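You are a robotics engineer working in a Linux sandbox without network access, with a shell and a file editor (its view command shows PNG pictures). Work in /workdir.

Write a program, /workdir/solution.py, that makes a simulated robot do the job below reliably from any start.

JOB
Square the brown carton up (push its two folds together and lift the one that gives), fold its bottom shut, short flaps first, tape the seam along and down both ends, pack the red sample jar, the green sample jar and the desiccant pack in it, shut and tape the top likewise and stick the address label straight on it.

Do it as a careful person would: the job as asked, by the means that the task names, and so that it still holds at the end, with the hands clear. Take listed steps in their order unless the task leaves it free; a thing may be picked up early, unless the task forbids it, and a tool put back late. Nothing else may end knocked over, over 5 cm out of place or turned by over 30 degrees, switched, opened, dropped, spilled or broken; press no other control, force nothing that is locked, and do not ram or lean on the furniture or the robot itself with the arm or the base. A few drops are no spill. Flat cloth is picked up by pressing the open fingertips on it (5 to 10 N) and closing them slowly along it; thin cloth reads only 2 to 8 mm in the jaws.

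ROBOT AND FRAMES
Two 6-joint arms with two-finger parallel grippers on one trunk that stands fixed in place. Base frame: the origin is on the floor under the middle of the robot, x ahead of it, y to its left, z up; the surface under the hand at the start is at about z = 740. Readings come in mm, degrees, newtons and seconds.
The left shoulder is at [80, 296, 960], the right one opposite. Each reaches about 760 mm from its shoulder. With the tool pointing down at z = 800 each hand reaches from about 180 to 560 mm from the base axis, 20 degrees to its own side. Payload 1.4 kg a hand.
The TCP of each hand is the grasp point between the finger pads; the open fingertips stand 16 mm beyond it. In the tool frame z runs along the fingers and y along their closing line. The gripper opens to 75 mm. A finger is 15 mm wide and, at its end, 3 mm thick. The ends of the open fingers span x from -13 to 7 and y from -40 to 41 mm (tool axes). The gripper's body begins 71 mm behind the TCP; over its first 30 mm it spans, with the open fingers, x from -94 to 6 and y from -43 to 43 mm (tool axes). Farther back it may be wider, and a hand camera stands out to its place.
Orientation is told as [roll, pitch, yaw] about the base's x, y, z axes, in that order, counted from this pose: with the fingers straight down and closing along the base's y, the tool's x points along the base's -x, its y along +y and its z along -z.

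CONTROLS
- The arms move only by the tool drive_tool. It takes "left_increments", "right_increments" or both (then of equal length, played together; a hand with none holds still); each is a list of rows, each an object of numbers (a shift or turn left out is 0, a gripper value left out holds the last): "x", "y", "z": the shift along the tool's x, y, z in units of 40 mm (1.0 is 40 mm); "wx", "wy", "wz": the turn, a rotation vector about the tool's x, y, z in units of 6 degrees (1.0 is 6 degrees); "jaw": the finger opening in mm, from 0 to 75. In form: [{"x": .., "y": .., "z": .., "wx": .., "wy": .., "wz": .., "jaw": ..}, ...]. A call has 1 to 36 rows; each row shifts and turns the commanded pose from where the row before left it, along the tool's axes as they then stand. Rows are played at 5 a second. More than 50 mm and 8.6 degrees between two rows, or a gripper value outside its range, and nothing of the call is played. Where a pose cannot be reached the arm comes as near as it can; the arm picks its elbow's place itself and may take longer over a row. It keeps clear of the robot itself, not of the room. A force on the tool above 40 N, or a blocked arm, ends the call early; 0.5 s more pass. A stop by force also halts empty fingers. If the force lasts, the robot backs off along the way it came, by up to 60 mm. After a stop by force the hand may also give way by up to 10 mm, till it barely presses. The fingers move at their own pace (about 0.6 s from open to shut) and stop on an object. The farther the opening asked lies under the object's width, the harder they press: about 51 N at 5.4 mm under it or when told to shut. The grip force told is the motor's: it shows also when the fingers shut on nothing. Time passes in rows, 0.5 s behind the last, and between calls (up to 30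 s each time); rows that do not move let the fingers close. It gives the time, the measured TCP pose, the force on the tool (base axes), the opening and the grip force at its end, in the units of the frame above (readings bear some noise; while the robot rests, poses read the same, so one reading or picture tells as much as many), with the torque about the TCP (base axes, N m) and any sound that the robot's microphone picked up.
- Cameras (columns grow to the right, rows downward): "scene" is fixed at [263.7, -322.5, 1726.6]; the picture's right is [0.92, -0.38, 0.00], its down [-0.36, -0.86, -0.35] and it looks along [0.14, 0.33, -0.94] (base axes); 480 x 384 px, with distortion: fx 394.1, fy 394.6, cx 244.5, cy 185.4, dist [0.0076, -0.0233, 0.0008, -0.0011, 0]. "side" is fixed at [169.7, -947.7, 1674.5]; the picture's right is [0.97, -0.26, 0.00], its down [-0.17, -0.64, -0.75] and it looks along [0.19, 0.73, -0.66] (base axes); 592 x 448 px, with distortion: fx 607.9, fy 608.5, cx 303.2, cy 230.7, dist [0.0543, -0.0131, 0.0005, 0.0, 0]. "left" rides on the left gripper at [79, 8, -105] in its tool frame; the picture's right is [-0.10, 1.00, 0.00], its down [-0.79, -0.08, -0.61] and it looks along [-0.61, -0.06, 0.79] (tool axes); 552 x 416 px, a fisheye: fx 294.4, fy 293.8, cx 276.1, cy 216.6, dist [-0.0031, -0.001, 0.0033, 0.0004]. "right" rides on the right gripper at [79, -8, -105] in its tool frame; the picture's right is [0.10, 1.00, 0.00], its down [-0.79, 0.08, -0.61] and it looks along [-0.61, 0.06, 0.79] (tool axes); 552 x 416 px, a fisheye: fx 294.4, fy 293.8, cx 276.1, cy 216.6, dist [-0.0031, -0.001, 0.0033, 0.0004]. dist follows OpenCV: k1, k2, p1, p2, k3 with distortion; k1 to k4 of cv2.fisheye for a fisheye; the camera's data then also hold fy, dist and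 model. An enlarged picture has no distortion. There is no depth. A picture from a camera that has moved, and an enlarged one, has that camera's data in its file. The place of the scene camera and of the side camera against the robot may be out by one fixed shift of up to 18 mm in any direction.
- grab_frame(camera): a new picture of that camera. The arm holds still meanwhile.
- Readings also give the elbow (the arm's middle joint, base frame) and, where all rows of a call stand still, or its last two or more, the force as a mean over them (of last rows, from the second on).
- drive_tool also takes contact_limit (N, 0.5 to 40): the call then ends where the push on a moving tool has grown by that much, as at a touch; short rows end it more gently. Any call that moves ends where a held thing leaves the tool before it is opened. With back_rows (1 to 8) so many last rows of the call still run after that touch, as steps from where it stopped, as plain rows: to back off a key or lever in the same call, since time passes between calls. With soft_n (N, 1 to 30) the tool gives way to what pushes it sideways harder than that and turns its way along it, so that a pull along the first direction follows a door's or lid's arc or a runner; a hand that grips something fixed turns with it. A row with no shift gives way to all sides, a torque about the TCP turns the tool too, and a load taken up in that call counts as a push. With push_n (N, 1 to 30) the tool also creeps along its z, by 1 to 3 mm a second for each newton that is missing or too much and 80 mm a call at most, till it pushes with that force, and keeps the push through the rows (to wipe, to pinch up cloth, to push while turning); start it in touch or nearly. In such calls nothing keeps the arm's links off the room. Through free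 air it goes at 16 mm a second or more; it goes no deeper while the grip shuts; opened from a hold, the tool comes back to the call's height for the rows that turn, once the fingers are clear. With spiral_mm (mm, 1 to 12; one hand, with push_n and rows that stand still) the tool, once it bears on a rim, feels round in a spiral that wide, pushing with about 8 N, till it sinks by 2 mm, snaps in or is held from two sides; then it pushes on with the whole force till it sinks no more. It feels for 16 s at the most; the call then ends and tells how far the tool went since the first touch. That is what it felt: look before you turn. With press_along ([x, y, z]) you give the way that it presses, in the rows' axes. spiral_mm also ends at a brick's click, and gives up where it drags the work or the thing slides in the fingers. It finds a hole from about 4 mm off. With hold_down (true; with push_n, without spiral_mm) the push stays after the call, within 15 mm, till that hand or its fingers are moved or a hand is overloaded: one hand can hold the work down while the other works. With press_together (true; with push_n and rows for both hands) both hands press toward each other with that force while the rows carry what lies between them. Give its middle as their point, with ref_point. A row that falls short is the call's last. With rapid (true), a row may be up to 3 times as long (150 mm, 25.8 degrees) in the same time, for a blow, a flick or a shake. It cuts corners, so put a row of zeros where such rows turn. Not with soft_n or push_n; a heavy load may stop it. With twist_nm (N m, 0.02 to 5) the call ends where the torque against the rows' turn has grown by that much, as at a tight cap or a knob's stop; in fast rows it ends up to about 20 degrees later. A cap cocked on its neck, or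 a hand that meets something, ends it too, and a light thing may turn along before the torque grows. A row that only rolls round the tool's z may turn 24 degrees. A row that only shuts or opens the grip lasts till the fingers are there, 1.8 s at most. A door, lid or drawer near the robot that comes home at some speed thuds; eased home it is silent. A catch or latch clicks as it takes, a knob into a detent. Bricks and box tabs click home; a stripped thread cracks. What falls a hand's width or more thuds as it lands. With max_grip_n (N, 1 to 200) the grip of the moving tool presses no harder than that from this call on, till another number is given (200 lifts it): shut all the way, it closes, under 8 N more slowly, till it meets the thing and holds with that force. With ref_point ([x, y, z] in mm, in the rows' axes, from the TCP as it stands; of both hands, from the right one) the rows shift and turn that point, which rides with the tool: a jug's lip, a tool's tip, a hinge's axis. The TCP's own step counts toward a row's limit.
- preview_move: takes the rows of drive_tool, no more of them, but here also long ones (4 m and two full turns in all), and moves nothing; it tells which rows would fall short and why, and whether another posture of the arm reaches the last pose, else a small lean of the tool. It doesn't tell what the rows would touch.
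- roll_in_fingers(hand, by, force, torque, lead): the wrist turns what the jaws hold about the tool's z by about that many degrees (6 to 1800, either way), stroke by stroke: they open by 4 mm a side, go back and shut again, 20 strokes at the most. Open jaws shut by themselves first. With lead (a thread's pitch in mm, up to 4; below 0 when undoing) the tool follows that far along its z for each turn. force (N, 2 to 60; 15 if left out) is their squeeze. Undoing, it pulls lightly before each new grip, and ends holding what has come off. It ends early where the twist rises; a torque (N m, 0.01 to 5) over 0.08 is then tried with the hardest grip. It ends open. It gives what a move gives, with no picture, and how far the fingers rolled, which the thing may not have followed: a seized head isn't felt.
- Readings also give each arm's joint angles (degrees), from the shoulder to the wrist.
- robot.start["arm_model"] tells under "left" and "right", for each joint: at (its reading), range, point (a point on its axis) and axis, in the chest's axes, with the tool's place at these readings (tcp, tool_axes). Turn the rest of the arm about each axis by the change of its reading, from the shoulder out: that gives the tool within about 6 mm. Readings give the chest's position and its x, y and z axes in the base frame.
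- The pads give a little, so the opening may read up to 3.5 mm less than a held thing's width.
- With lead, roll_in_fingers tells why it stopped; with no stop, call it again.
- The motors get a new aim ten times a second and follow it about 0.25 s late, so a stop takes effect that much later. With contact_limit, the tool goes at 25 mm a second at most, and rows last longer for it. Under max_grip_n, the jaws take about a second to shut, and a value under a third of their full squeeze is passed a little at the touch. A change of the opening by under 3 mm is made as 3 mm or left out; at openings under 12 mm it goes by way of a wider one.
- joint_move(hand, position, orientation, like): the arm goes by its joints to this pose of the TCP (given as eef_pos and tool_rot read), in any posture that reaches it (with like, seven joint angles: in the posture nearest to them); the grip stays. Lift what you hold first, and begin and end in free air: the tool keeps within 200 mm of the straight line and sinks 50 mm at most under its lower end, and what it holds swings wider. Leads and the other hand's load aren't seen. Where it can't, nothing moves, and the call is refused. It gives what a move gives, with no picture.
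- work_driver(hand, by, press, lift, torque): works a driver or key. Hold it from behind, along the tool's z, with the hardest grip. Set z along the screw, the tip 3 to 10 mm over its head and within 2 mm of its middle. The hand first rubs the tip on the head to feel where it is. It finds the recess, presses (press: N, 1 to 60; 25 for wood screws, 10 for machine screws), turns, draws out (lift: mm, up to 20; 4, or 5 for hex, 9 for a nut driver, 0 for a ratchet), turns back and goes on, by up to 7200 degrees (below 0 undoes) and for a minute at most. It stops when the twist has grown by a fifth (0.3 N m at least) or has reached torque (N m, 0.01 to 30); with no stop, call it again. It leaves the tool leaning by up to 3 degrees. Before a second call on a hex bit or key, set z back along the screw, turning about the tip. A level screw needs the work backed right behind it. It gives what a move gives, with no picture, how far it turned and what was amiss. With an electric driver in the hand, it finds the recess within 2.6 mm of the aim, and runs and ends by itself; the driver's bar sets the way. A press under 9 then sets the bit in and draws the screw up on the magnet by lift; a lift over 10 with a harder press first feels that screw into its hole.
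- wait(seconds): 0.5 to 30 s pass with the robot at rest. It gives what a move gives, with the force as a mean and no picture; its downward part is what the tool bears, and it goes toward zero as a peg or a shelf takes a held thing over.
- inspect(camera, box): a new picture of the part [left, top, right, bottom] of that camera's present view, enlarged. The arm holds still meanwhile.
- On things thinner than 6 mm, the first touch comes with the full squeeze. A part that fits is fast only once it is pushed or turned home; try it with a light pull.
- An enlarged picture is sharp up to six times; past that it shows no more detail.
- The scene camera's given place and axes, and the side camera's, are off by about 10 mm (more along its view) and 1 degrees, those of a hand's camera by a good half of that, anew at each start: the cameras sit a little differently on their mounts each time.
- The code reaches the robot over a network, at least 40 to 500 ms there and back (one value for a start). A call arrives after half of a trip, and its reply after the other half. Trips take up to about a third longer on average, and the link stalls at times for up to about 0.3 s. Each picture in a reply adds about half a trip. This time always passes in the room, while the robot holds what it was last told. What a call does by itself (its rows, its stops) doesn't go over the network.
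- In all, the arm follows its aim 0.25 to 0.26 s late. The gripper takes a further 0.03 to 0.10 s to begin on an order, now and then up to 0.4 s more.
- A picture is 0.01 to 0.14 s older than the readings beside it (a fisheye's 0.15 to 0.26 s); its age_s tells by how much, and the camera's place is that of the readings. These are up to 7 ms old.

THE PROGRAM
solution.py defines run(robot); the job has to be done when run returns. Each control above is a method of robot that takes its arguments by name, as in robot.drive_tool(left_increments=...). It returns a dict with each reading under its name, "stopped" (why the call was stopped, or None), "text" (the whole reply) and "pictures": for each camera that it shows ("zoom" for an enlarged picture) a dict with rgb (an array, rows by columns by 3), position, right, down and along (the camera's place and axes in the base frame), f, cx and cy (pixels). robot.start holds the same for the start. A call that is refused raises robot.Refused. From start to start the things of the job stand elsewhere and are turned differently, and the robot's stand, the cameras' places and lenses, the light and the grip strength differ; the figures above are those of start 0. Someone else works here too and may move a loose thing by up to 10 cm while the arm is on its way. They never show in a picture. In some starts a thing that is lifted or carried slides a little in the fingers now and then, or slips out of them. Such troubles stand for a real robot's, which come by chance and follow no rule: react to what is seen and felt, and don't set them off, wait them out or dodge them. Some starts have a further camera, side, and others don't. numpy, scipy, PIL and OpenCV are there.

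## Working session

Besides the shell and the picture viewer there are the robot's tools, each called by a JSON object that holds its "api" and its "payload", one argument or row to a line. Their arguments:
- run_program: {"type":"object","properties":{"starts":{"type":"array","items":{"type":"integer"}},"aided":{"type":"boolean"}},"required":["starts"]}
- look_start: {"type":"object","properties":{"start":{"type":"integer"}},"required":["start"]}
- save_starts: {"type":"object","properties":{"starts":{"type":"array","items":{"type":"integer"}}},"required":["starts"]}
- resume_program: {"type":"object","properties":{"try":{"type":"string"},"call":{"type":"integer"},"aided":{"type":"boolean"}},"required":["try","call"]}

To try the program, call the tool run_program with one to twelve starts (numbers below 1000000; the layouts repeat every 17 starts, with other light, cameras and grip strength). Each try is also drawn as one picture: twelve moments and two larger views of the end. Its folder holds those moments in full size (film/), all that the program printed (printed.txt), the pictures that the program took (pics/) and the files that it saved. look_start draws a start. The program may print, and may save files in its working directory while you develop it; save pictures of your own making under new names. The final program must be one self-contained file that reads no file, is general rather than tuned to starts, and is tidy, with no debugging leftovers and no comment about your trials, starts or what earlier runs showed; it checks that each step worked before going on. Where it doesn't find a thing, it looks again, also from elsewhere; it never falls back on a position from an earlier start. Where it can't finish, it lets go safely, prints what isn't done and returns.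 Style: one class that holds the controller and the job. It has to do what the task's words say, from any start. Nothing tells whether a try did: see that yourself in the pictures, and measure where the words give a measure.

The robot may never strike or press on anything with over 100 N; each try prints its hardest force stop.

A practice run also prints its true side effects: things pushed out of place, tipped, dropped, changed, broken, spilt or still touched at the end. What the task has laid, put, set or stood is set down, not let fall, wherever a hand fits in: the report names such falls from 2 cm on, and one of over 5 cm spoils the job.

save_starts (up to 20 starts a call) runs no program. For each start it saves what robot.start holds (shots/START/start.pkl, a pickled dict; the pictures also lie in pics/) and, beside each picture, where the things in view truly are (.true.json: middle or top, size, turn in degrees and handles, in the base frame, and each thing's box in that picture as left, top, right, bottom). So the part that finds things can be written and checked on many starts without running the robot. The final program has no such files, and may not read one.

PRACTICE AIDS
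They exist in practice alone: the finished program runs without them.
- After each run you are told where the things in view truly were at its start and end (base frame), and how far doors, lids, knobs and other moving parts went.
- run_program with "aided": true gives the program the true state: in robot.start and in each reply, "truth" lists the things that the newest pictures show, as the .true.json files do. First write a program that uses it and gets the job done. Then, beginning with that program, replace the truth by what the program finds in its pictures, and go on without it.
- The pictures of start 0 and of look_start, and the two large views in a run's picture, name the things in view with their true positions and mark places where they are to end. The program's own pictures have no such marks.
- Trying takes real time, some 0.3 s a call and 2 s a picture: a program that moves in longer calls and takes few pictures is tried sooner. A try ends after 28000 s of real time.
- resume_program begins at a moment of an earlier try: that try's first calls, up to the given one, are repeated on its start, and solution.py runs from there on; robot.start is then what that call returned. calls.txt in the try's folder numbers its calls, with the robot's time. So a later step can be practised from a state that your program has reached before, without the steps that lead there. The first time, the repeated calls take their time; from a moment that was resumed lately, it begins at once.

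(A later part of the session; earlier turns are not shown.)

```bash
cd /workdir; cat src/d_erect.py src/h_job.py src/z_tail.py
```

```text
    # ---- erecting the carton

    @staticmethod
    def folds(wall, angle, force, lift=0, out=0, floor=(4, 0)):
        """Both hands on the flat carton's folds, the right one swung up about the lower wall's edge."""
        c, s = cs(angle)
        lean = ry(-25) @ rx(-35) if angle < 40 else ry(-30) @ rx(-52)
        point = (-20, -115 - (163 - min(angle, 5)) * c - 7 * s - out, floor[1] + lift + 138 * s)
        return {LEFT: local(wall, (-20, 118 + out, floor[0] + lift * (out > 0)), lean @ DOWN,
                            (0, -force, -(3 + force / 6) * (force > 0))),
                RIGHT: local(wall, point, ry(-lift / 4 * (out > 0)) @ rx(max(angle - 10, 0) / 3) @ DOWN, (0, force, 0))}

    def squaring(self, wall, angle, force=0, weight=0, out=0, lift=0):
        """The left hand as a stop, and the right one's open fingers astride the tube's upper edge:
        one pushes the wall up, and the other comes down on the roof only to put a weight on it."""
        c, s = cs(angle)
        point = (-20, -115 - max(136 * c, 160 * c - 18) - CARD * s - out, 160 * s - 21 + lift)
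        return {LEFT: self.folds(wall, 0, force, lift, out)[LEFT],
                RIGHT: local(wall, point, ry(-lift / 4) @ rx(22 if weight else 36) @ DOWN, (0, force, -weight),
                             OUTER, (-.07 * weight, 0, 0))}

    @staticmethod
    def locking(wall, angle, force=0, off=4):
        """The left hand on the lying tube's left flap."""
        c, s = cs(angle)
        return local(wall, (-47 - 62 * c - off * s, 115 - 62 * s + off * c, 42),
                     aim(angle * 2 / 3 - 80, 60, 65 + angle * 2 / 9), (force * s, -force * c, 0))

    def raising(self, tube, heading, share, up=18, back=0):
        """The left hand on the lying tube's upper flap, some share of the way to standing it on end."""
        (c, s), tilt = cs(tube[3]), ry(90 * share)
        point = tilt @ (-112, 96 - 80 * c, 80 * s + CARD / 2) + EZ * (vec(84, 131) @ cs(90 * share) + up)
        place = tube[:3] + (self.stations[90] - (15, 0, 90) - tube[:3]) * share
        return local(place, point, tilt @ aim(heading, min(87, 74 + 50 * share - back / 8 * (share == 0)), 90), at=(0, 0, back))

    def plan_opening(self, flat):
        wall = moved(flat, 0, 80)
        start, hold = self.folds(wall, 0, 0, out=18), self.squaring(wall, 89, 2, 15)
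        return both(start, self.folds(wall, 0, 25, 18), self.folds(wall, 100, 4), self.folds(wall, 35, 0, 20, 25),
                    self.squaring(wall, 40, out=25),
                    *(hold | {LEFT: self.locking(wall, *stage)} for stage in ((0, 0, 25), (30, 4), (105, 5.5))))

    @staticmethod
    def ground(start, end, half=(127, 193)):
        """Points on the ground that the carton covers between two places."""
        grid = np.array(list(product(*(np.linspace(-size, size, 2 + size // 10) for size in half), [15])))
        return np.concatenate([spot(place, grid) for place in np.linspace(start, end, 6)])

    def leeway(self, start, end, names=('feeder', 'placard')):
        return distance(self.ground(start, end), joined(self.things[name] for name in names)).min() - 4

    def choose_stations(self):
        """The places at which the standing carton is worked, with its seam across and at the heading for taping."""
        for heading, depth, first, reach, gap in ((90, 105, -160, (60, 230), 55), (TAPING, 135, -130, (0, 0), 165)):
            places = [vec(max(455, self.near_edge + depth), first - y, heading) for y in range(0, 71, 10)]
            self.stations[heading] = max(places, key=lambda place: min(gap, distance(
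                vec(*place[:2] + reach, TABLE)[None], self.things['feeder'])[0]))

    def choose_flat(self):
        """The place at which the flat carton is opened."""
        now = self.carton[:3]
        places = [vec(*place) for place in product((445, 460, 430), range(-290, -100, 15), (0, -10, 10))]
        places.sort(key=lambda place: norm((place - now) * (.3, .3, 1)) + norm((place - (445, -200, 0)) * (1, .5, 3)))

        def room(place, without=('gun', *GOODS)):
            return min(self.room(self.plan_opening(place), ('carton', *without), 0), self.leeway(place, place))

        if (abs(now - (445, -200, 0)) < (35, 105, 14)).all() and room(now) > 4:
            return now
        return next((place for without in ((), GOODS, ('gun', *GOODS)) for place in places if room(place, without) > 7),
                    max(places[:40], key=room))

    def make_room(self, paths=(), ways=()):
        """Put aside the gun and the goods that lie where the carton or the hands have to go, or behind the carton.
        The ways are the places through which the flat carton will pass.  Returns points in that zone."""
        zone = np.concatenate([
            *(self.ground(place, place + (0, 0, 150), (120, 85)) for place in self.stations.values()),
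            self.ground(*[self.stations[TAPING] + (155, 0, -TAPING)] * 2, (70, 110)), *map(self.ground, ways, ways[1:]),
            *(self.body(hand, waypoint, opening=20)[0] for hand in paths for waypoint in paths[hand])])
        zone = zone[zone[:, 2] < TABLE + 80]
        for name in ('gun', *GOODS):
            if name in self.things and distance(zone, self.things[name]).min() < 8:
                self.look_for(name)
                if name == 'gun':
                    self.ready_gun(zone, [])
                elif not self.inside(self.place[name]):
                    self.put_aside(name, zone)
        return zone

    def plan_slide(self, goal):
        """Places through which the flat carton gets to a goal, past the fixed things and if it can be past all."""
        now = self.carton[:3].copy()
        vias = product((goal[0], now[0]), (goal[1], now[1], -250, -290), (goal[2], now[2], (goal[2] + now[2]) / 2))
        places = [now, goal, *(via for via in map(np.array, vias) if min(norm(via - now), norm(via - goal)) > 20)]
        costs = cdist(places, places) + 80
        for names in (('feeder', 'placard'), ['gun'], *([name] for name in GOODS)):
            least = min(8, self.leeway(now, now, names) - 1, self.leeway(goal, goal, names) - 1)
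            for i, j in combinations(range(len(places)), 2):
                short = max(0, least - self.leeway(places[i], places[j], names))
                costs[[i, j], [j, i]] += (200 + 100 * short * (len(names) > 1)) * (short > 0)
        before, order = dijkstra(costs, indices=1, return_predecessors=True)[1], [0]
        while order[-1] != 1:
            order.append(before[order[-1]])
        return [places[k] for k in order]

    def drag(self, goal):
        """Slide the carton some way toward a place: flat, under two fingertips; standing, between them."""
        now, flat = self.carton[:3].copy(), self.stance == LYING
        end = now + (goal - now) / max(1, abs(goal[2] - now[2]) / 45)
        middle = (now[2] + end[2]) / 2
        across = rz(-middle if flat else wrap(middle + 5, 90) - 5 - middle)

        def tip(hand, posture, share, gap=0, force=0, pull=0):
            side = across @ EY * SIDE[hand]
            point, out = (105 * side + 9 * EZ, EZ) if flat else (side * (118.4, 83.4, 0) + (HINGE[self.stance] - 22) * EZ, side)
            first, second = (now + (end - now) * f for f in (share, share + .01))
            here, there = spot(first, point + gap * out), spot(second, point + gap * out)
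            return way(here, aim(*posture), pull * (there - here) / (norm(there - here) + .05) - force * rz(first[2]) @ out)

        postures = {hand: self.choose(
            [(heading, pitch) for pitch in (10, 25, 40, 55) for heading in (0, -25, -50, 25)] if flat else
            [(wrap(middle + 5, 90) - 5 - SIDE[hand] * turn, pitch) for pitch in (55, 65, 48) for turn in (90, 70, 110, 55, 125)],
            lambda posture: {hand: [tip(hand, posture, f, gap, 6) for f in (0, 1) for gap in (0, 40)]}, opening=0) for hand in HANDS}

        def tips(*arguments):
            return {hand: tip(hand, postures[hand], *arguments) for hand in HANDS}

        self.approach(tips(0, 40), 0)
        self.move(both(tips(0, 1), tips(0, 0, 6), *(tips(f, 0, 6, .6 + 3 * flat) for f in np.linspace(0, 1, 6))), step=10, hold=2)
        self.expect(end)
        self.move(both(tips(1), tips(1, 45)))

    def open_tube(self):
        """Push the two folds together and lift the right one."""
        wall = moved(self.carton, 0, 80)
        self.approach(self.folds(wall, 0, 0, 40, 18), 0)
        self.move(self.folds(wall, 0, 0, out=18, floor=(-3, -6)), step=6, hold=1)
        floor = [self.point(hand)[2] - TABLE for hand in HANDS]

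        def push(angle, force, lift=0, out=0):
            return self.folds(wall, angle, force, lift, out, floor)

        def span():
            return norm(self.point(LEFT) - self.point(RIGHT))

        self.move(both(push(0, 1, 4), push(0, 6, 5)), step=2.5)
        self.move(push(0, 12, 5), step=5, hold=1)
        flat = span()
        require(380 < flat < 410, 'the folds are not between the fingers')
        self.move(both(push(0, 14, 20), push(0, self.strength, 20)), step=5, hold=2)
        self.move(both(push(10, self.strength - 3, 4), push(15, 15, 2), push(30, 9)), step=10, hold=1)
        if span() > flat - 5:
            self.strength = min(self.strength + 2, 29)
            return self.move(both(push(0, 8, 4), push(0, 0, 4), push(0, 0, 40, 18)), step=10)
        self.rival = self.stance, self.carton.copy()
        self.expect(moved(wall, 0, -60), 42)
        self.move(both(push(50, 6), push(70, 5), push(85, 4), push(100, 4)), step=10, hold=1)
        self.move(both(push(80, 0), push(60, 0), push(40, 0, 0, 10), push(35, 0, 20, 25), push(35, 0, 70, 35)), step=12)

    def lock_tube(self):
        """Press the tube square and fold in a short bottom flap, which keeps it so."""
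        shear, aimed = self.carton[3], 86
        wall = moved(self.carton, 0, 80 * cs(shear)[0])
        self.approach(self.squaring(wall, shear, out=25, lift=50), {LEFT: 0, RIGHT: 75})
        self.move(self.squaring(wall, shear, out=15))
        self.move(self.squaring(wall, shear, 3), step=3)
        self.move(both(*(self.squaring(wall, angle, 3.2 / cs(angle)[1]) for angle in np.linspace(shear, aimed, 8))), step=8)
        for weight in (2, 9, 18, 18, 18):
            self.move(self.squaring(wall, aimed, 3 - weight / 18, weight), step=8, turn=3, hold=1)
            fold, edge = (self.point(LEFT) - spot(wall, (0, 0, 0))) @ rz(wall[2]), self.point(RIGHT, OUTER)
            short = (((self.point(LEFT) - edge) @ rz(wall[2]))[1] - 240) / 2.4
            aimed += np.clip(short, -8, 8)
            if abs(short) > 16 or abs(short) < 1.5 and weight == 18:
                break
        require(abs(short) < 5, 'the tube does not get square')
        wall, aimed = moved(wall, 0, fold[1] - 121), aimed - (fold[1] - 121) / 2.4
        self.expect(wall, 90)
        self.move({LEFT: [self.folds(wall, 0, 0, lift, out)[LEFT] for lift, out in ((12, 15), (70, 40))]})
        self.transit(LEFT, self.locking(wall, 0, off=25))
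        self.move({LEFT: [self.locking(wall, angle, min(5.5, 2 + angle / 5)) for angle in range(0, 106, 5)]}, step=8, hold=2)
        self.expect(moved(wall, 0, -10), 85, (0, 55, 0, 0))
        self.move({LEFT: [self.locking(wall, 80), self.locking(wall, 45), self.locking(wall, 0, off=25)]}, step=20)
        self.move({RIGHT: [self.squaring(wall, aimed, weight=.1)[RIGHT], self.squaring(wall, 84)[RIGHT],
                           self.squaring(wall, 80, out=25, lift=60)[RIGHT]]}, step=12)

    def open_flat(self):
        """Open the flat carton, or first slide it to where that can be done."""
        flat = self.choose_flat()
        if norm(flat - self.carton[:3]) > 0:
            places = self.plan_slide(flat)
            self.make_room(self.plan_opening(flat), places)
            self.drag(places[1])
        else:
            self.make_room(self.plan_opening(flat), [flat, flat])
            self.open_tube()

    def stand_up(self):
        """Take the tube by its upper flap and stand it on end, bottom up."""
        tube = self.carton.copy()

        def path(heading):
            at = partial(self.raising, tube, heading)
            return [at(0, -10, 60), at(0, 3), *map(at, np.linspace(.05, 1, 11)), at(1, -3), at(1, 0, 60)]

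        path = path(self.choose((-65, -72, -58, -80), lambda heading: {LEFT: path(heading)}))
        self.approach({LEFT: path[0]}, 50)
        self.move({LEFT: path[1]})
        self.pinch_card(LEFT)
        self.rival, self.stance = (LYING, tube), INVERTED
        self.expect(self.stations[90] - 15 * EX, 180 - tube[3], tube[[6, 5, 4, 7]])
        self.move({LEFT: path[2:-2]}, turn=5)
        self.move({LEFT: path[-2]}, step=6)
        self.grip(LEFT, 45)
        self.move({LEFT: path[-1]})

    # ---- the job

    def next_step(self):
        """The step that the state of the job calls for, or None when all is done."""
        if self.carton is None:
            return self.calibrate
        if 'anything' in self.things:
            return self.survey
        shear, long, short = self.carton[3], self.carton[[4, 6]], self.carton[[5, 7]]
        if self.stance == LYING:
            return self.open_flat if shear < 10 else self.stand_up if abs(shear - 90) < 12 else self.lock_tube
        if self.taped and self.stance != UPRIGHT:
            return self.roll_quarter
        if self.stance == UPRIGHT and len(self.packed) < len(GOODS):
            return self.pack
        if self.stance not in self.taped:
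            if self.stroked and self.shut():
                return self.inspect_tape
            if long.min() < 22:
                return self.fold_near if long.max() > 22 else self.fold_far if short.min() > 62 else self.fold_short
            return self.tape if long.min() > 42 and self.tries[self.stance, 'press_long'] else self.press_long
        if self.labelled != 'stuck':
            return self.press_label if self.labelled else self.stick_label
        return self.return_gun if self.gun_astray() else None

    def withdraw(self, hand):
        """Draw a hand back the way that leaves it the most room, and then up."""
        position, axes = self.target[hand][:2]
        ways = [-axes[:, 2], EZ, EZ - axes[:, 2], EZ / 2 - EX, EZ / 2 + EY * SIDE[hand]]
        paths = [[(position + direction / norm(direction) * length + up * EZ, axes, np.zeros(6))
                  for length, up in ((35, 0), (70, 0), (70, rise))] for rise in (90, 30) for direction in ways]
        path = self.best(paths, lambda path: {hand: path}, good=4, least=-30, without=())
        if path and min(self.solve(hand, waypoint)[1] for waypoint in path) > 1:
            self.move({hand: path}, step=10)

    def recover(self, keep=('label',)):
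        """Stop pushing, let go of the carton, put back what is held and take the hands aside."""
        count = 3 + int(max(self.rows_between(hand, self.command[hand], self.joints(hand), 10, 3) for hand in HANDS))
        self.play({hand: list(np.linspace(self.command[hand], self.joints(hand), count)[1:]) for hand in HANDS})
        self.resync_targets()
        holder, name, put_back = self.held or (None, None, None)
        if name in ('gun', *GOODS) and self.width(holder) < 12:
            at = self.point(holder, np.zeros(3))
            self.note(name, self.place[name] if name == 'gun' else vec(*at[:2], self.place[name][2]))
            self.release(holder, 60)
        for hand in HANDS:
            if norm(self.command[hand] - PARKED[hand]) > 8:
                if hand != holder and self.jaw[hand] == 0 and self.width(hand) > 1.5:
                    self.grip(hand, 40)
                self.withdraw(hand)
        if self.held and name not in keep:
            self.park(OTHER[holder])
            put_back()
        self.park()
        for hand in HANDS:
            self.anchor(hand)

    def work(self):
        """Take step after step, and after each look at what it has made of the carton."""
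        troubles, troubled = 0, False
        while troubles < 15:
            try:
                if troubled:
                    self.recover()
                if self.carton is not None and 'anything' not in self.things:
                    self.locate()
                step, troubled = self.next_step(), False
                if step is None:
                    return print('The carton is packed, taped and labelled.')
                self.tries[self.stance, step.__name__] += 1
                if self.tries[self.stance, step.__name__] > 10:
                    break
                step()
            except (RuntimeError, self.robot.Refused) as trouble:
                print('Trouble:', trouble)
                troubles, troubled = troubles + 1, True
        self.give_up()

    def give_up(self):
        """Let go where things stand, and tell what is not done."""
        for _ in range(3):
            with suppress(RuntimeError, self.robot.Refused):
                self.recover(keep=())
                break
        done = {'squaring the carton up': self.stance != LYING, 'taping the bottom': INVERTED in self.taped,
                'packing the goods': len(self.packed) == len(GOODS), 'taping the top': UPRIGHT in self.taped,
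                'sticking the label on': self.labelled == 'stuck', 'putting the tape gun back': not self.gun_astray()}
        print('Not done:', ', '.join(part for part in done if not done[part]))

def run(robot):
    with warnings.catch_warnings():
        warnings.simplefilter('ignore')
        Packer(robot).work()
```

```bash
cd /workdir; cat src/e_close.py
```

```text
    # ---- folding the flaps

    def facing(self, heading):
        """Describe the standing carton from the end that lies nearest to a heading."""
        if abs(wrap(self.carton[2] - heading)) > 90:
            self.carton[2] += 180
            self.carton[4:] = np.roll(self.carton[4:], 2)
        self.carton[2] = heading + wrap(self.carton[2] - heading)
        return self.carton[:3].copy()

    def on_flap(self, place, side, angle, along=102, pitch=80, force=0, up=0, back=0, radius=55):
        """A hand that pinches a long flap at some angle; with a force it folds the flap and holds the carton down."""
        bend, (c, s) = rx(side * angle), cs(self.carton[3])
        point = vec(-80 * c * side, 80 * s * side, HINGE[self.stance] + up) + bend @ (along, CARD / 2 * side, radius)
        torque = side * (.5 - .055 * force * cs(angle)[1]) * (force > 0) * EX
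        return local(place, point, bend @ aim(180, pitch), -force * EZ, (0, 0, back), torque)

    def bring(self, heading, shift=0):
        """Slide and turn the standing carton to a station: shut, between the fingertips; open, by a long flap."""
        for _ in range(4):
            now, goal = self.facing(heading), self.stations[heading] - shift * EY
            if norm((now - goal) * (.7, 1, 2.5)) < 27:
                return
            self.make_room()
            if self.shut():
                self.drag(goal)
                self.locate()
                continue
            goal = now + (goal - now) / max(1, abs(goal[2] - now[2]) / 70)

            def path(grasp):
                hand, side, turn, along, pitch = grasp
                angle = self.carton[5 + side]

                def at(share, up, back=0):
                    return self.on_flap(now + (goal - now) * share + (0, 0, turn), side * round(cs(turn)[0]), angle,
                                        along, pitch, 0, up, back)

                return {hand: [at(0, 30, 45), at(0, 0), *(at(f, 4) for f in np.linspace(0, 1, 6)), at(1, -2), at(1, 30, 45)]}

            grasps = product((RIGHT, LEFT), (-1, 1), (0, 180), (0, 40, -40, 90), (20, 35, 50, 65))
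            (hand, path), = path(self.choose(sorted(grasps, key=lambda g: abs(g[3])), path)).items()
            self.approach({hand: path[0]}, 60)
            self.move({hand: path[1]})
            self.pinch_card(hand)
            self.expect(goal)
            self.move({hand: path[2:-1]}, hold=1)
            self.grip(hand, 50)
            self.move({hand: path[-1]})
            self.locate()
        raise RuntimeError('the carton does not get to its station')

    def fold_pair(self, place, flaps, hinge, reach, torque, end, postures):
        """Overbend the flaps to the left and right of a place, both at once so that the carton does not slide.
        One that is ahead is pressed nearer to its hinge and harder."""
        rest = dict(zip(HANDS, self.carton[flaps]))
        first = min(rest.values())

        def tip(hand, change, angle, off=4, share=0):
            lead = max(min(rest[hand], 60) - angle, 0)
            (c, s), side, radius = cs(angle + lead), SIDE[hand], reach - lead / 3.5
            point = (0, side * (hinge[0] - radius * s + off * c), HINGE[self.stance] + hinge[1] + radius * c + off * s)
            axes = aim(*vec(*postures[hand]) + (side * change[0], change[1] - max(angle - 70, 0) / 5, 0))
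            return local(place, point, axes, vec(0, -side * c, -s) * share * torque / radius)

        def tips(change):
            moments = [(first, 40), (first, 10), (first, 4, .3),
                       *((angle, 4, min(1, .3 + (angle - first) / 10)) for angle in np.linspace(first + 3, end, 15)),
                       (end - 20, 4), (end - 40, 10), (end - 50, 45)]
            return {hand: [tip(hand, change, *moment) for moment in moments] for hand in HANDS}

        paths = tips(self.choose(product((0, 15, 30), (0, -7, -14)), tips, opening=0))
        self.approach({hand: path[0] for hand, path in paths.items()}, 0)
        self.move({hand: path[1:-3] for hand, path in paths.items()}, step=8, hold=2)
        self.carton[flaps] = end * .55
        self.expect()
        self.move({hand: path[-3:] for hand, path in paths.items()})

    def fold_short(self):
        self.bring(90)
        self.fold_pair(self.facing(90) - (0, 0, 90), [5, 7], (116, -3), 62, 330, 124,
                       {LEFT: (-90, 52, 0), RIGHT: (90, 52, 0)})

    def roll_flap(self, flap, rest):
        """Pinch a long flap and fold it as far as it takes to get onto the short ones."""
        self.move({LEFT: flap(rest)})
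        self.pinch_card(LEFT)
        self.move({LEFT: [flap(angle, force=5) for angle in np.linspace(rest, 35, 4)]}, step=8, turn=4)
        require(self.miss(LEFT) < 18, 'a long flap has jammed')

    def overbend(self, flap):
        self.move({LEFT: [flap(55, force=5), flap(77, force=5)]}, step=8, turn=5, hold=1)
        self.move({LEFT: [flap(60, force=2), flap(40)]}, step=8, turn=5)

    def fold_far(self):
        """Overbend the far long flap, while the right hand's open fingers keep the short ones down."""
        self.bring(90)
        place, rest = self.facing(90), self.carton[4]
        flap = partial(self.on_flap, place, -1)

        def wedge(height, pitch, y, force=0):
            return local(place, (0, y, HINGE[self.stance] + height), aim(-90, pitch), -force * EZ)

        self.approach({LEFT: flap(rest, 160, up=15), RIGHT: wedge(110, 20, 30)}, {LEFT: 50, RIGHT: 75})
        self.move({RIGHT: [wedge(60, 8, 45), wedge(30, 4, 55), wedge(-28, 4, 55, 6)]}, step=12)
        self.roll_flap(flap, rest)
        self.move({LEFT: [flap(angle, force=5) for angle in (37, 42, 50)],
                   RIGHT: [wedge(10, 6, 55), wedge(55, 10, 50), wedge(110, 20, 35)]}, turn=5)
        self.park(RIGHT)
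        self.overbend(flap)
        self.expect(flaps=(40, 85, self.carton[6], 85))
        self.grip(LEFT, 30)
        self.move({LEFT: flap(40, 160, up=15)}, step=20)

    def fold_near(self):
        """Overbend the near long flap, and turn the carton by it for taping."""
        self.bring(90)
        place, goal = self.facing(90), self.stations[TAPING] + (0, 0, 180)
        (far, rest), flap = self.carton[[4, 6]], partial(self.on_flap, place, 1)
        require(far > 22, 'the far flap is open')
        self.approach({LEFT: flap(rest, 160, up=15)}, 50)
        self.roll_flap(flap, rest)
        self.overbend(flap)
        self.expect(goal, flaps=(far, 85, 40, 85))
        flap = partial(self.on_flap, goal, 1, 40)
        self.move({LEFT: [*(self.on_flap(at, 1, 40, up=8) for at in np.linspace(place, goal, 6)), flap(up=-2)]}, turn=5)
        self.grip(LEFT, 24)
        self.move({LEFT: flap(115, radius=105)}, step=20)

    def press_long(self):
        """Press both long flaps right down, so that they come to rest within one hand's span."""
        self.bring(TAPING)
        self.fold_pair(self.facing(TAPING), [6, 4], (81, 0), 58, 600, 90, {LEFT: (-45, 62, -30), RIGHT: (90, 58, 50)})

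    # ---- taping

    @staticmethod
    def wielding(grasp, roller, axes, force=(0, 0, 0), weight=4.3):
        """The right hand on the gun, whose roller is to be at a point and press with a force."""
        shift, turn = grasp
        torque = np.cross(axes @ (BALANCE - ROLLER) / 1000, weight * EZ)
        return way(roller, axes @ turn, force + weight * EZ, (ROLLER - shift) @ turn, torque)

    def on_gun(self, grasp, place, up=0, weight=0):
        return self.wielding(grasp, spot(place, ROLLER + (29 + up) * EZ), rz(place[2]), weight=weight)

    def plan_gun(self, grasp, *places):
        return {RIGHT: [self.on_gun(grasp, place, up) for place in places for up in (0, 85)]}

    def take_gun(self, grasp):
        place = self.place['gun']
        self.transit(RIGHT, self.on_gun(grasp, place, 85), jaw=62)
        self.confirm('gun', RIGHT)
        self.move({RIGHT: self.on_gun(grasp, place)}, step=10, hold=1)
        self.grip(RIGHT, 0)
        require(17 < self.width(RIGHT) < 27, 'the gun is not in the fingers')
        del self.things['gun']
        self.held = RIGHT, 'gun', partial(self.lay_gun, place)
        self.gun_home = place if self.gun_home is None else self.gun_home
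        pitch = rotvec(rz(-place[2]) @ self.pose(RIGHT)[1] @ grasp[1].T)[1]
        self.grasp, self.load[RIGHT] = (grasp[0], ry(pitch) @ grasp[1]), (GUN - grasp[0]) @ grasp[1]

    def sight_gun(self, lifted):
        """See how the gun sits in the fingers: lying, how deep; lifted, how far it has rocked."""
        camera, (shift, turn) = self.view(self.shoot(RIGHT)), self.grasp
        position, axes = self.pose(RIGHT, camera['joints'])

        def grasp(x):
            return shift + x * (1, 1, not lifted), ry(x[2] * lifted) @ turn

        def score(x):
            shift, turn = grasp(x)
            return self.overlap(camera, [(hue, position + (points - 29 * EZ - shift) @ turn @ axes.T) for hue, points in ROLL])

        x = climb(score, (0, 0, 0), (6, 3, 5))[0]
        self.grasp = grasp(x)
        require(norm(x) < 15, 'the gun has slid in the fingers')

    def lay_gun(self, place, over=90):
        self.transit(RIGHT, self.on_gun(self.grasp, place, over, 4.3), step=25)
        self.move({RIGHT: [self.on_gun(self.grasp, place, 12, 4.3), self.on_gun(self.grasp, place)]}, step=8, turn=4, hold=1)
        self.release(RIGHT, 62)
        self.note('gun', place)
        self.move({RIGHT: self.on_gun(self.grasp, place, 85)})

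    def shift_gun(self, goal):
        self.take_gun(self.choose(FORWARD, lambda grasp: self.plan_gun(grasp, self.place['gun'], goal), without=('gun',), opening=62))
        self.move({RIGHT: self.on_gun(self.grasp, self.place['gun'], 20, 4.3)}, step=10)
        self.lay_gun(goal, 20)
        self.look_for('gun')

    def gun_astray(self):
        return self.gun_home is not None and norm((self.place['gun'] - self.gun_home) * (1, 1, 2)) > 25

    def return_gun(self):
        self.look_for('gun')
        self.shift_gun(self.gun_home)

    def ready_gun(self, zone, grasps):
        """See that the gun lies clear of a zone, and so that it can be taken by some grasps."""
        def fits(place, margin, grasps):
            bounds = self.bounds('gun', place)
            gap = min(distance(zone, bounds).min(), distance(corners(bounds).reshape(-1, 3), self.things['placard']).min())
            return gap > 2 * margin and all(self.room(self.plan_gun(grasp, place), ('gun',), 62) > margin for grasp in grasps)

        if fits(self.place['gun'], 4, grasps):
            return
        now = self.place['gun']
        places = [vec(x, now[1] + y, heading) for x in np.arange(max(self.near_edge + 10, 280), 540, 20)
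                  for y in range(-160, 121, 20) for heading in (-5, 10, 25, 35, 45)]
        places.sort(key=lambda place: norm(spot(place, BALANCE) - spot(now, BALANCE)) + abs(place[2] - 30))
        wishes = [(margin, [FORWARD[1], *wanted]) for wanted in ([REVERSED], grasps) for margin in (10, 5)]
        goal = next((place for wish in wishes for place in places if fits(place, *wish)), None)
        require(goal is not None, 'there is no place for the gun')
        self.shift_gun(goal)

    def tape(self):
        """Hold the long flaps shut and run the gun up the far end, along the seam and down the near end."""
        self.bring(TAPING)
        self.look_for('gun')
        self.ready_gun(self.make_room(), [REVERSED])
        place, top = self.facing(TAPING), HINGE[self.stance] + CARD
        turn = rz(place[2])

        def roller(x, z, lean, push=0, weight=0):
            return self.wielding(self.grasp, spot(place, (x, 0, top + z)), turn @ rx(90) @ rz(lean - 90), turn @ (push, 0, -weight))

        def rolling():
            return (self.point(RIGHT, (ROLLER - self.grasp[0]) @ self.grasp[1]) - spot(place, top * EZ)) @ turn

        def astride(x, y, z, force=0):
            return local(place, (x, y, top + z), aim(0, 32 + z / 12), -force * EZ)

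        def amid(z, force=0):
            return local(place, (-15, 4, top + z), aim(-60, 52 + z / 8, -60), -force * EZ)

        self.approach({LEFT: astride(-75, 0, 100)}, 75)
        self.move({LEFT: [astride(-75, 0, 50 * (1 - f), 14 * f) for f in np.linspace(0, 1, 6)]}, step=10)
        self.move({LEFT: [astride(-75, 0, 0, force) for force in (22, 22, 14)]}, step=10, jaw=45)
        self.rival = self.stance, self.carton.copy()
        self.expect(flaps=[90] * 4)
        self.take_gun(REVERSED)
        self.sight_gun(False)
        self.move({RIGHT: self.on_gun(self.grasp, self.place['gun'], 90, 4.3)}, step=12)
        self.transit(RIGHT, roller(165, -50, 8), step=25)
        self.sight_gun(True)
        self.move({RIGHT: [roller(131, -50, 8), roller(131, -50, 8, -5)]}, step=6, hold=2)
        self.move({RIGHT: [roller(131, -30, 8, -6), roller(131, -8, 8, -6)]}, step=6)
        self.move({RIGHT: [roller(131, -8, 8), roller(135, 34, 14), roller(102, 34, 14)]}, step=8, hold=1)
        self.move({RIGHT: [roller(102, 12, 14), roller(102, 12, 14, 0, 8)]}, step=6, hold=1)
        self.probe()
        require(abs(rolling()[2] - 12) < 10, 'the roller is not on top')
        self.move({RIGHT: roller(45, 12, 15, 0, 10)}, step=6)
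        self.move({LEFT: [astride(-75, 0, 0), astride(-85, 0, 30), astride(-140, 60, 60)]}, step=12)
        self.park(LEFT)
        self.move({RIGHT: [roller(-20, 12, 20, 0, 9), roller(-85, 12, 25, 0, 9), roller(-112, 12, 35, 0, 8)]}, step=7, hold=1)
        top += rolling()[2] - 12
        self.move({RIGHT: [roller(-106, 14, 35), roller(-112, 26, 42), roller(-146, 22, 50), roller(-146, -16, 55)]}, step=6)
        self.transit(LEFT, amid(30), jaw=0)
        self.move({LEFT: [amid(0), amid(0, 12)]}, step=8)
        self.probe()
        self.move({RIGHT: [roller(-131, -16, 55), roller(-131, -16, 55, 5.5)]}, step=6, hold=1)
        self.probe()
        self.move({RIGHT: roller(-131, -55, 58, 5.5)}, step=6, hold=1)
        self.probe()
        self.move({RIGHT: roller(-131, -55, 36, 5)}, step=6, turn=4)
        self.probe()
        self.move({RIGHT: [roller(-131, -55, 36), roller(-170, -55, 45)]}, step=10)
        self.probe()
        self.stroked = True
        self.move({LEFT: [amid(0), amid(30)]})
        self.park(LEFT)
        self.move({RIGHT: roller(-170, 100, 25)}, step=10)
        self.lay_gun(self.place['gun'])

    def inspect_tape(self):
        """See whether the tape runs along the whole seam and far enough down both ends."""
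        place, top = self.facing(TAPING), HINGE[self.stance] + CARD

        def taped(camera, points):
            lines = spot(place, np.array(points)[:, None] + np.outer((-50, -8, 8, 50), EY))
            return (sample(camera['warm'], project(camera, lines)) @ (-1, 1, 1, -1) > .4).all()

        self.transit(RIGHT, (*self.pose(RIGHT, LOOKOUT), np.zeros(6)))
        far, near = ([(x, 0, top - z) for z in (14, 23, 32, 41)] for x in (118.4, -118.4))
        if (taped(self.view(self.shoot(RIGHT)), far) and taped(self.cameras[1], near)
                and taped(self.cameras[0], [(x, 0, top) for x in np.linspace(-108, 108, 19)])):
            self.taped.add(self.stance)
        self.stroked = False

    # ---- turning over

    def roll_quarter(self):
        """Squeeze the long walls, with the hands level so that their tips grip, and roll the carton a quarter turn."""
        self.bring(TAPING)
        along, low, high, shift, stance = (0, 117, 118.4, 14, ON_END) if self.stance == INVERTED else (-44, 118.4, 98, 0, UPRIGHT)
        start, goal = moved(self.facing(TAPING), along, 0), self.stations[TAPING] + (0, 0, 2)

        def squeeze(posture, angle, up=0, force=8, out=0, weight=0):
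            axes = {LEFT: aim(posture[0], 78, posture[1]), RIGHT: ry(posture[2] + angle) @ rx(90) @ DOWN @ ry(12.5)}
            place, height = start + (goal - start) * angle / 90, vec(low, high) @ cs(angle) + up
            return {hand: local(place, (0, side * (83.4 + out), height), axes[hand], (0, -side * force, weight), (-5, 0, 16))
                    for hand, side in SIDE.items()}

        def plan(posture):
            return both(*(squeeze(posture, *moment) for moment in ((0, 15, 0, 30), (0,), (45,), (90, -3), (90, 15, 0, 30))))

        posture = self.choose(product((-45, -55, -38), (-45, -75, -100), (248, 243, 253, 258)), plan,
                              good=6, without=('carton', 'gun', *GOODS))
        self.make_room(plan(posture))
        at = partial(squeeze, posture)
        self.approach(at(0, 15, 0, 30), {LEFT: 0, RIGHT: 60})
        self.move(both(at(0, 0, 0, 5), at(0, 0, 0, -1), at(0)), step=6, hold=1)
        require(max(map(self.miss, HANDS)) < 20, 'the carton is not between the fingers')
        self.rival, self.stance = (self.stance, self.carton.copy()), stance
        self.expect(moved(goal, shift, 0), 90, [90 * (stance == ON_END)] * 4)
        for angles in ((0, 10, 20), (30, 40, 50), (60, 70, 80, 90)):
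            self.move(both(*(at(angle, 16, weight=.9) for angle in angles)), step=10, turn=4)
            self.probe()
            require(max(map(self.miss, HANDS)) < 25, 'the carton has slipped')
        self.move(both(at(90, -3), at(90, -1, 0), at(90, 0, 0, 10), at(90, 15, 0, 30)), step=8)

    def probe(self, at=None):
        pass
```

```bash
cd /workdir; cat src/f_fill.py src/g_label.py; cat dev/stub.sh dev/lg.sh dev/dryall.sh dev/build.sh; cat dev/lab.py
```

```text
    # ---- the goods

    def look_for(self, name):
        """Find a thing again, from above where it was and then from further off."""
        last = self.place[name]
        hand = RIGHT if name == 'gun' or last[1] < -40 else LEFT
        middle = spot(last, (100 * (name == 'gun'), 0, 0))
        self.park(OTHER[hand])
        for shift, height in (((0, 0, 0), 290), ((0, 0, 0), 380), ((-60, -60, 0), 330), ((-60, 80, 0), 330)):
            place = self.find(name, self.look_from_above(hand, middle + shift, height), last)
            if place is not None:
                return self.note(name, place)
        self.park(hand)
        place = self.find(name, self.view(self.shoot('scene')))
        require(place is not None, f'the {name} is lost')
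        self.note(name, place)

    def confirm(self, name, hand):
        """Make sure, from the waiting hand, that a thing has not been moved."""
        camera, last = self.view(self.shoot(hand)), self.place[name]
        seen, (x, y) = self.find(name, camera, last), last[:2] - camera['position'][:2]
        if seen is not None and norm(wrap(seen - last, vec(2000, 2000, 180)) @ rz(np.degrees(np.arctan2(y, x))) / (20, 10, 12)) > 1:
            self.note(name, seen)
            raise RuntimeError(f'the {name} has been moved')

    def inside(self, place):
        """Whether a place lies in the open carton."""
        return self.stance == UPRIGHT and (abs(vec(*(place - self.carton[:3])[:2], 0) @ rz(self.carton[2])) < (115, 80, 1)).all()

    def holding(self, name, place, pitch, share=0):
        """A hand on one of the goods, or some share of the way up into the free; the place's heading is the hand's."""
        up = 2 * CARD + 188 * share if self.inside(place) else 70 * share
        return local(place, up * EZ + ((-17, 0, 19) if name == 'pack' else (0, 0, 30)), aim(0, pitch), at=(-4, 0, 2))

    def plan_grasp(self, name, hand, pitch, place):
        return {hand: [self.holding(name, place, pitch, share) for share in (0, .5, 1)]}

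    def grasp_at(self, name, place, hand, pitch, least=2):
        """The place with the heading from which a hand best gets at one of the goods there, or None."""
        headings = (place[2], wrap(place[2] + 180)) if name == 'pack' else sorted(range(-90, 121, 15), key=abs)
        return self.best([vec(*place[:2], heading) for heading in headings], partial(self.plan_grasp, name, hand, pitch),
                         least=least, without=(name,), opening=68)

    def carry(self, name, hand, pitch, pick, drop):
        self.park(OTHER[hand])
        self.transit(hand, self.holding(name, pick, pitch, 1), jaw=70)
        self.confirm(name, hand)
        self.move({hand: self.holding(name, pick, pitch)}, step=10, hold=1)
        self.grip(hand, 0, max_grip_n=30)
        self.held = hand, name, partial(self.set_down, name, hand, pitch, pick)
        position, axes = self.target[hand][:2]
        self.load[hand] = (corners(self.things.pop(name))[0] - position) @ axes
        require(36 < self.width(hand) < 56, f'the {name} is not in the fingers')
        self.move({hand: self.holding(name, pick, pitch, 1)})
        self.set_down(name, hand, pitch, drop)

    def set_down(self, name, hand, pitch, place):
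        self.transit(hand, self.holding(name, place, pitch, 1), step=25)
        self.move({hand: [self.holding(name, place, pitch, share) for share in (.2, 0)]}, step=10, hold=1)
        require(self.width(hand) > 30, f'the {name} has slipped')
        self.release(hand, min(self.width(hand) + 14, 75))
        self.note(name, place)
        self.move({hand: self.holding(name, place, pitch, 1)})

    def touch(self, moments, postures, opening, without):
        """Take the fingertips of the handier hand through some moments: (point, height over it, push)."""
        def plan(option):
            return {option[0]: [way(point + up * EZ, aim(*option[1]), -push * EZ) for point, up, push in moments]}

        (hand, path), = plan(self.choose(product(HANDS, postures), plan, without=without, opening=opening)).items()
        self.park(OTHER[hand])
        self.transit(hand, shifted(path[0], 25 * EZ), jaw=opening)
        self.move({hand: [*path, shifted(path[-1], 25 * EZ)]}, step=6)

    def draw_out(self, name, others):
        """Drag a thing away from the others, so that the fingers fit round it."""
        now, top = self.place[name], 2 * self.things[name][2][0, 2] * EZ
        goal = max((now + rz(heading) @ (45, 0, 0) for heading in range(0, 360, 30)),
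                   key=lambda place: distance(corners(self.bounds(name, place))[0], others).min())
        start, end = spot(now, top), spot(goal, top)
        self.touch([(start, 10, 0), (start, 0, 0), (start, 0, 5), (end, 0, 5), (end, 10, 0)],
                   product(range(-90, 121, 30), (10, 0)), 0, (name,))
        self.note(name, goal)

    def put_aside(self, name, zone):
        """Move one of the goods to a free spot beside a zone, if it can be to one from which it can be packed."""
        now, reach = self.place[name], 20 * (name == 'pack')
        others = joined(boxes for other, boxes in self.things.items() if other != name)
        spots = np.array(list(product(np.arange(max(self.near_edge + 40 + reach, 280), 620, 20),
                                      np.arange(-440, self.place['label'][1] + 200, 20), [TABLE + 20])))
        spots = spots[(cdist(spots, zone).min(1) > 46 + reach) & (distance(spots, others) > 62 + reach)]
        spots = spots[np.argsort(norm(spots[:, :2] - now[:2]) + 2 * norm(spots[:, :2] - (330, -30)))]
        picks = [(hand, pitch, self.grasp_at(name, now, hand, pitch)) for hand in HANDS for pitch in (10, 25, 40, 48)]
        picks = sorted((pick for pick in picks if pick[2] is not None),
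                       key=lambda pick: -min(6, self.room(self.plan_grasp(name, *pick), (name,), 68)))
        if not picks:
            return self.draw_out(name, others)
        for handy, at, heading in product((True, False), spots[::2], (60, 30, 90, 0) if name == 'pack' else [0]):
            place = vec(*at[:2], heading)
            if not handy or self.grasp_at(name, place, RIGHT, SLOTS[name][2], 6) is not None:
                for hand, pitch, pick in picks:
                    drop = self.grasp_at(name, place, hand, pitch)
                    if drop is not None:
                        return self.carry(name, hand, pitch, pick, drop)
        raise RuntimeError(f'there is no free spot for the {name}')

    def pack(self):
        """Set the next of the goods into the carton, or first bring it nearer if it lies too far off."""
        name = GOODS[len(self.packed)]
        heading, ahead, pitch = SLOTS[name]
        self.bring(heading)
        zone = self.make_room()
        self.look_for(name)
        pick = self.grasp_at(name, self.place[name], RIGHT, pitch)
        if pick is not None:
            self.carry(name, RIGHT, pitch, pick, moved(self.facing(heading), ahead, 0))
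        elif not self.inside(self.place[name]):
            return self.put_aside(name, zone)
        self.packed.append(name)
        del self.things[name]

    # ---- the label

    def see_label(self, origin, axes):
        """The label's place in a plane over the carton, or None."""
        camera = self.view(self.shoot('scene', origin, 200))
        camera |= {'position': (camera['position'] - origin) @ axes, 'axes': axes.T @ camera['axes']}
        parts = [('bare', 2, 0, 0, 57, 38), ('bare', -1, 0, 0, 69, 50)]
        place, score = self.match(camera, (0, 0), (95, 70), 0, parts, range(-24, 25, 4), 1)
        return place if score > .5 else None

    def take_label(self):
        """Pinch the end that stands out from the feeder and draw the label off; the carton may have to make way."""
        self.look_for('label')
        feeder = self.place['label']

        def plan(option):
            self.things['carton'] = self.boards(np.r_[self.stations[TAPING] - option[0] * EY, self.carton[3:]])
            return {LEFT: [local(feeder, (x, 0, z), aim(0, *option[1:])) for x, z in ((-90, 85), (-40, 75), (-70, 84), (-110, 160))]}

        option = self.choose(product((0, 40, 70, 100), (65, 55), (90, -90)), plan, without=('feeder',), opening=30)
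        path = plan(option)[LEFT]
        self.expect()
        self.bring(TAPING, option[0])
        self.transit(LEFT, path[0], jaw=30)
        self.move({LEFT: path[1]}, step=8, hold=1)
        self.grip(LEFT, 0)
        self.move({LEFT: path[2:]}, step=10)
        sheet = np.array(list(product((-17, 40, 97), (-38, 38), [0]))) @ (rz(feeder[2]) @ ry(40)).T
        self.load[LEFT], self.held = TIP + sheet @ path[-1][1], (LEFT, 'label', partial(self.return_label, path))

    def return_label(self, path):
        self.transit(LEFT, shifted(path[-1], 30 * EZ), step=20)
        self.move({LEFT: [shifted(path[1], 85 * EZ), path[1]]}, step=8)
        self.release(LEFT, 20)
        self.move({LEFT: path[0]})

    def stick_label(self):
        """Lay the label on a long flap, along the seam, and pin it there while the left hand lets go."""
        if not self.held:
            self.take_label()
        place, top = moved(self.facing(TAPING), 0, -38), HINGE[UPRIGHT] + CARD
        roll = -90 * np.sign(self.load[LEFT][-1, 1])

        def lay(x, z):
            return local(place, (x, 0, top + z), aim(0, 70, roll))

        def pin(z, force=0):
            return local(place, (32, 0, top + z), aim(100, 35), -force * EZ)

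        self.transit(LEFT, lay(-40, 110), step=20)
        self.move({LEFT: lay(-35, 75)}, step=8, hold=3)
        axes = rz(place[2]) @ ry(37)
        seen = self.see_label(self.point(LEFT) + axes @ (40, 0, 0), axes)
        if seen is None:
            self.release(LEFT, 0)
        require(seen is not None, 'the label is not in the fingers')
        place = moved(place, 0, -seen[1], -seen[2])
        self.move({LEFT: [lay(-35, 70), lay(-32, 50), lay(-35, 30), lay(-38, 18)]}, step=6)
        self.probe()
        self.transit(RIGHT, pin(40), jaw=0)
        self.move({RIGHT: [pin(0), pin(0, 8)]}, step=8, hold=1)
        self.release(LEFT, 12)
        self.labelled = 'laid'
        self.move({LEFT: [lay(-80, 18), lay(-140, 60)]}, step=8)
        self.move({RIGHT: [pin(0), pin(40)]})

    def press_label(self):
        """Make sure that the label lies straight, and press it down all over."""
        place, top = moved(self.facing(TAPING), 0, -38), HINGE[UPRIGHT] + CARD
        seen = self.see_label(spot(place, top * EZ), rz(place[2]))
        require(seen is not None and abs(seen[2]) < 8, 'the label does not lie straight on the carton')
        place, dab = moved(place, *seen), ((9, 0), (0, 0), (0, 10), (0, 10), (0, 10), (9, 0))
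        for opening, way_along in ((16, -1), (56, 1)):
            self.touch([(spot(place, (x * way_along, 0, top)), *moment) for x in np.linspace(-48, 48, 6) for moment in dab],
                       [(place[2], pitch) for pitch in (15, 30)], opening, ('carton',))
            self.probe()
        self.labelled = 'stuck'
#!/bin/bash
# stub.sh RUN MARK ['python statements before go']
cat > /workdir/solution.py <<X
import sys; sys.path.insert(0,'/workdir/dev')
from hz import *
def run(robot):
    g=Dev(robot)
    $( [ "$1" != - ] && echo "g.resume('$1','$2')" )
    $3
    g.go()
X
cd /workdir; bash dev/build.sh
#!/bin/bash
# lg.sh RUN STARTS [regex to keep]: compact log
for s in ${2//,/ }; do echo "=== $s"
sed 's/array//g; s/  */ /g; s/\[ /[/g; s/\] z=/]z/; s/tilt=/t/; s/ require:[0-9]*//; s/\. / /g' /workdir/runs/$1_start$s/log.txt | grep -v "${X:-^#[0-9]* [lr] tip\| roller,\|TRUE\|SOUND\|probe\|815.0 0 }" | grep "${3:-.}" | cut -c1-${W:-170} | awk '/ -> /{printf " >%s", $NF; next}{printf "\n%s", $0}END{print ""}'
done
#!/bin/bash
cd /workdir; bash dev/stub.sh - - "g.most=0"
export OMP_NUM_THREADS=1 OPENBLAS_NUM_THREADS=1
python3 dev/dry.py 0,1,2,3,4,5,6,7,8 > /tmp/dry1.txt 2>&1 & python3 dev/dry.py 9,10,11,12,13,14,15,16 > /tmp/dry2.txt 2>&1; wait
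cat /tmp/dry1.txt /tmp/dry2.txt | grep -v "OFFSET\|== trouble\|halted${1:+\|$1}" | tr '\n' ' ' | sed "s/-- start/\n--/g; s/  */ /g; s/\. / /g; s/\[ /[/g; s/ \]/]/g; s/\.\]/]/g; s/'//g; s/tight //g; s/== end//g" | cut -c1-1000
#!/bin/bash
cd /workdir; cat src/[a-z]_*.py > dev/packer.py
import sys; sys.path.insert(0,'/workdir/dev')
from dry import *
import hz; hz.log=print
def mk(s=0):
    Dry.S=s; Dry.t0=0; g=Dry(Fake(pickle.load(open(f'/workdir/shots/{s}/start.pkl','rb')))); g.calibrate(); g.survey(); return g
def mg(g,h,W): return ' '.join(f'{g.solve(h,w)[1]:3.0f}' for w in W)
def lim(g,h,w):
    q,m=g.solve(h,w); return f'{m:.0f}:{q.round().astype(int)}'
def real(run,mark):
    s=int(run.split('start')[1]); g=Dev(Fake(pickle.load(open(f'/workdir/shots/{s}/start.pkl','rb')))); g.resume(run,str(mark)); return g
def shots(run): return sorted(int(f.split('_')[-1][:-4]) for f in glob.glob(f'/workdir/runs/{run}/shot_*.pkl'))
def marks(run): return sorted(int(f.split('_')[-1][:-4]) for f in glob.glob(f'/workdir/runs/{run}/at_[0-9]*.pkl'))
NAMES=dict(red='red sample jar',green='green sample jar',pack='desiccant pack',gun='blue tape gun',label='address label')
def truth(run,n): return pickle.load(open(f'/workdir/runs/{run}/shot_{n}.pkl','rb'))[2]
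def tplace(g,run,n,name):
    t=truth(run,n).get(NAMES[name]); return (g.mine((*t['centre'][:2],t['yaw'])).round(),t['n']) if t else None
def draw(g,c,*states):
    im=c['rgb'][...,::-1].copy()
    for st,col in zip(states,((0,255,0),(0,0,255))):
        for P in corners(g.boards(st)): cv2.polylines(im,[cv2.convexHull(project(c,P).astype(np.int32))],True,col)
    return im
```

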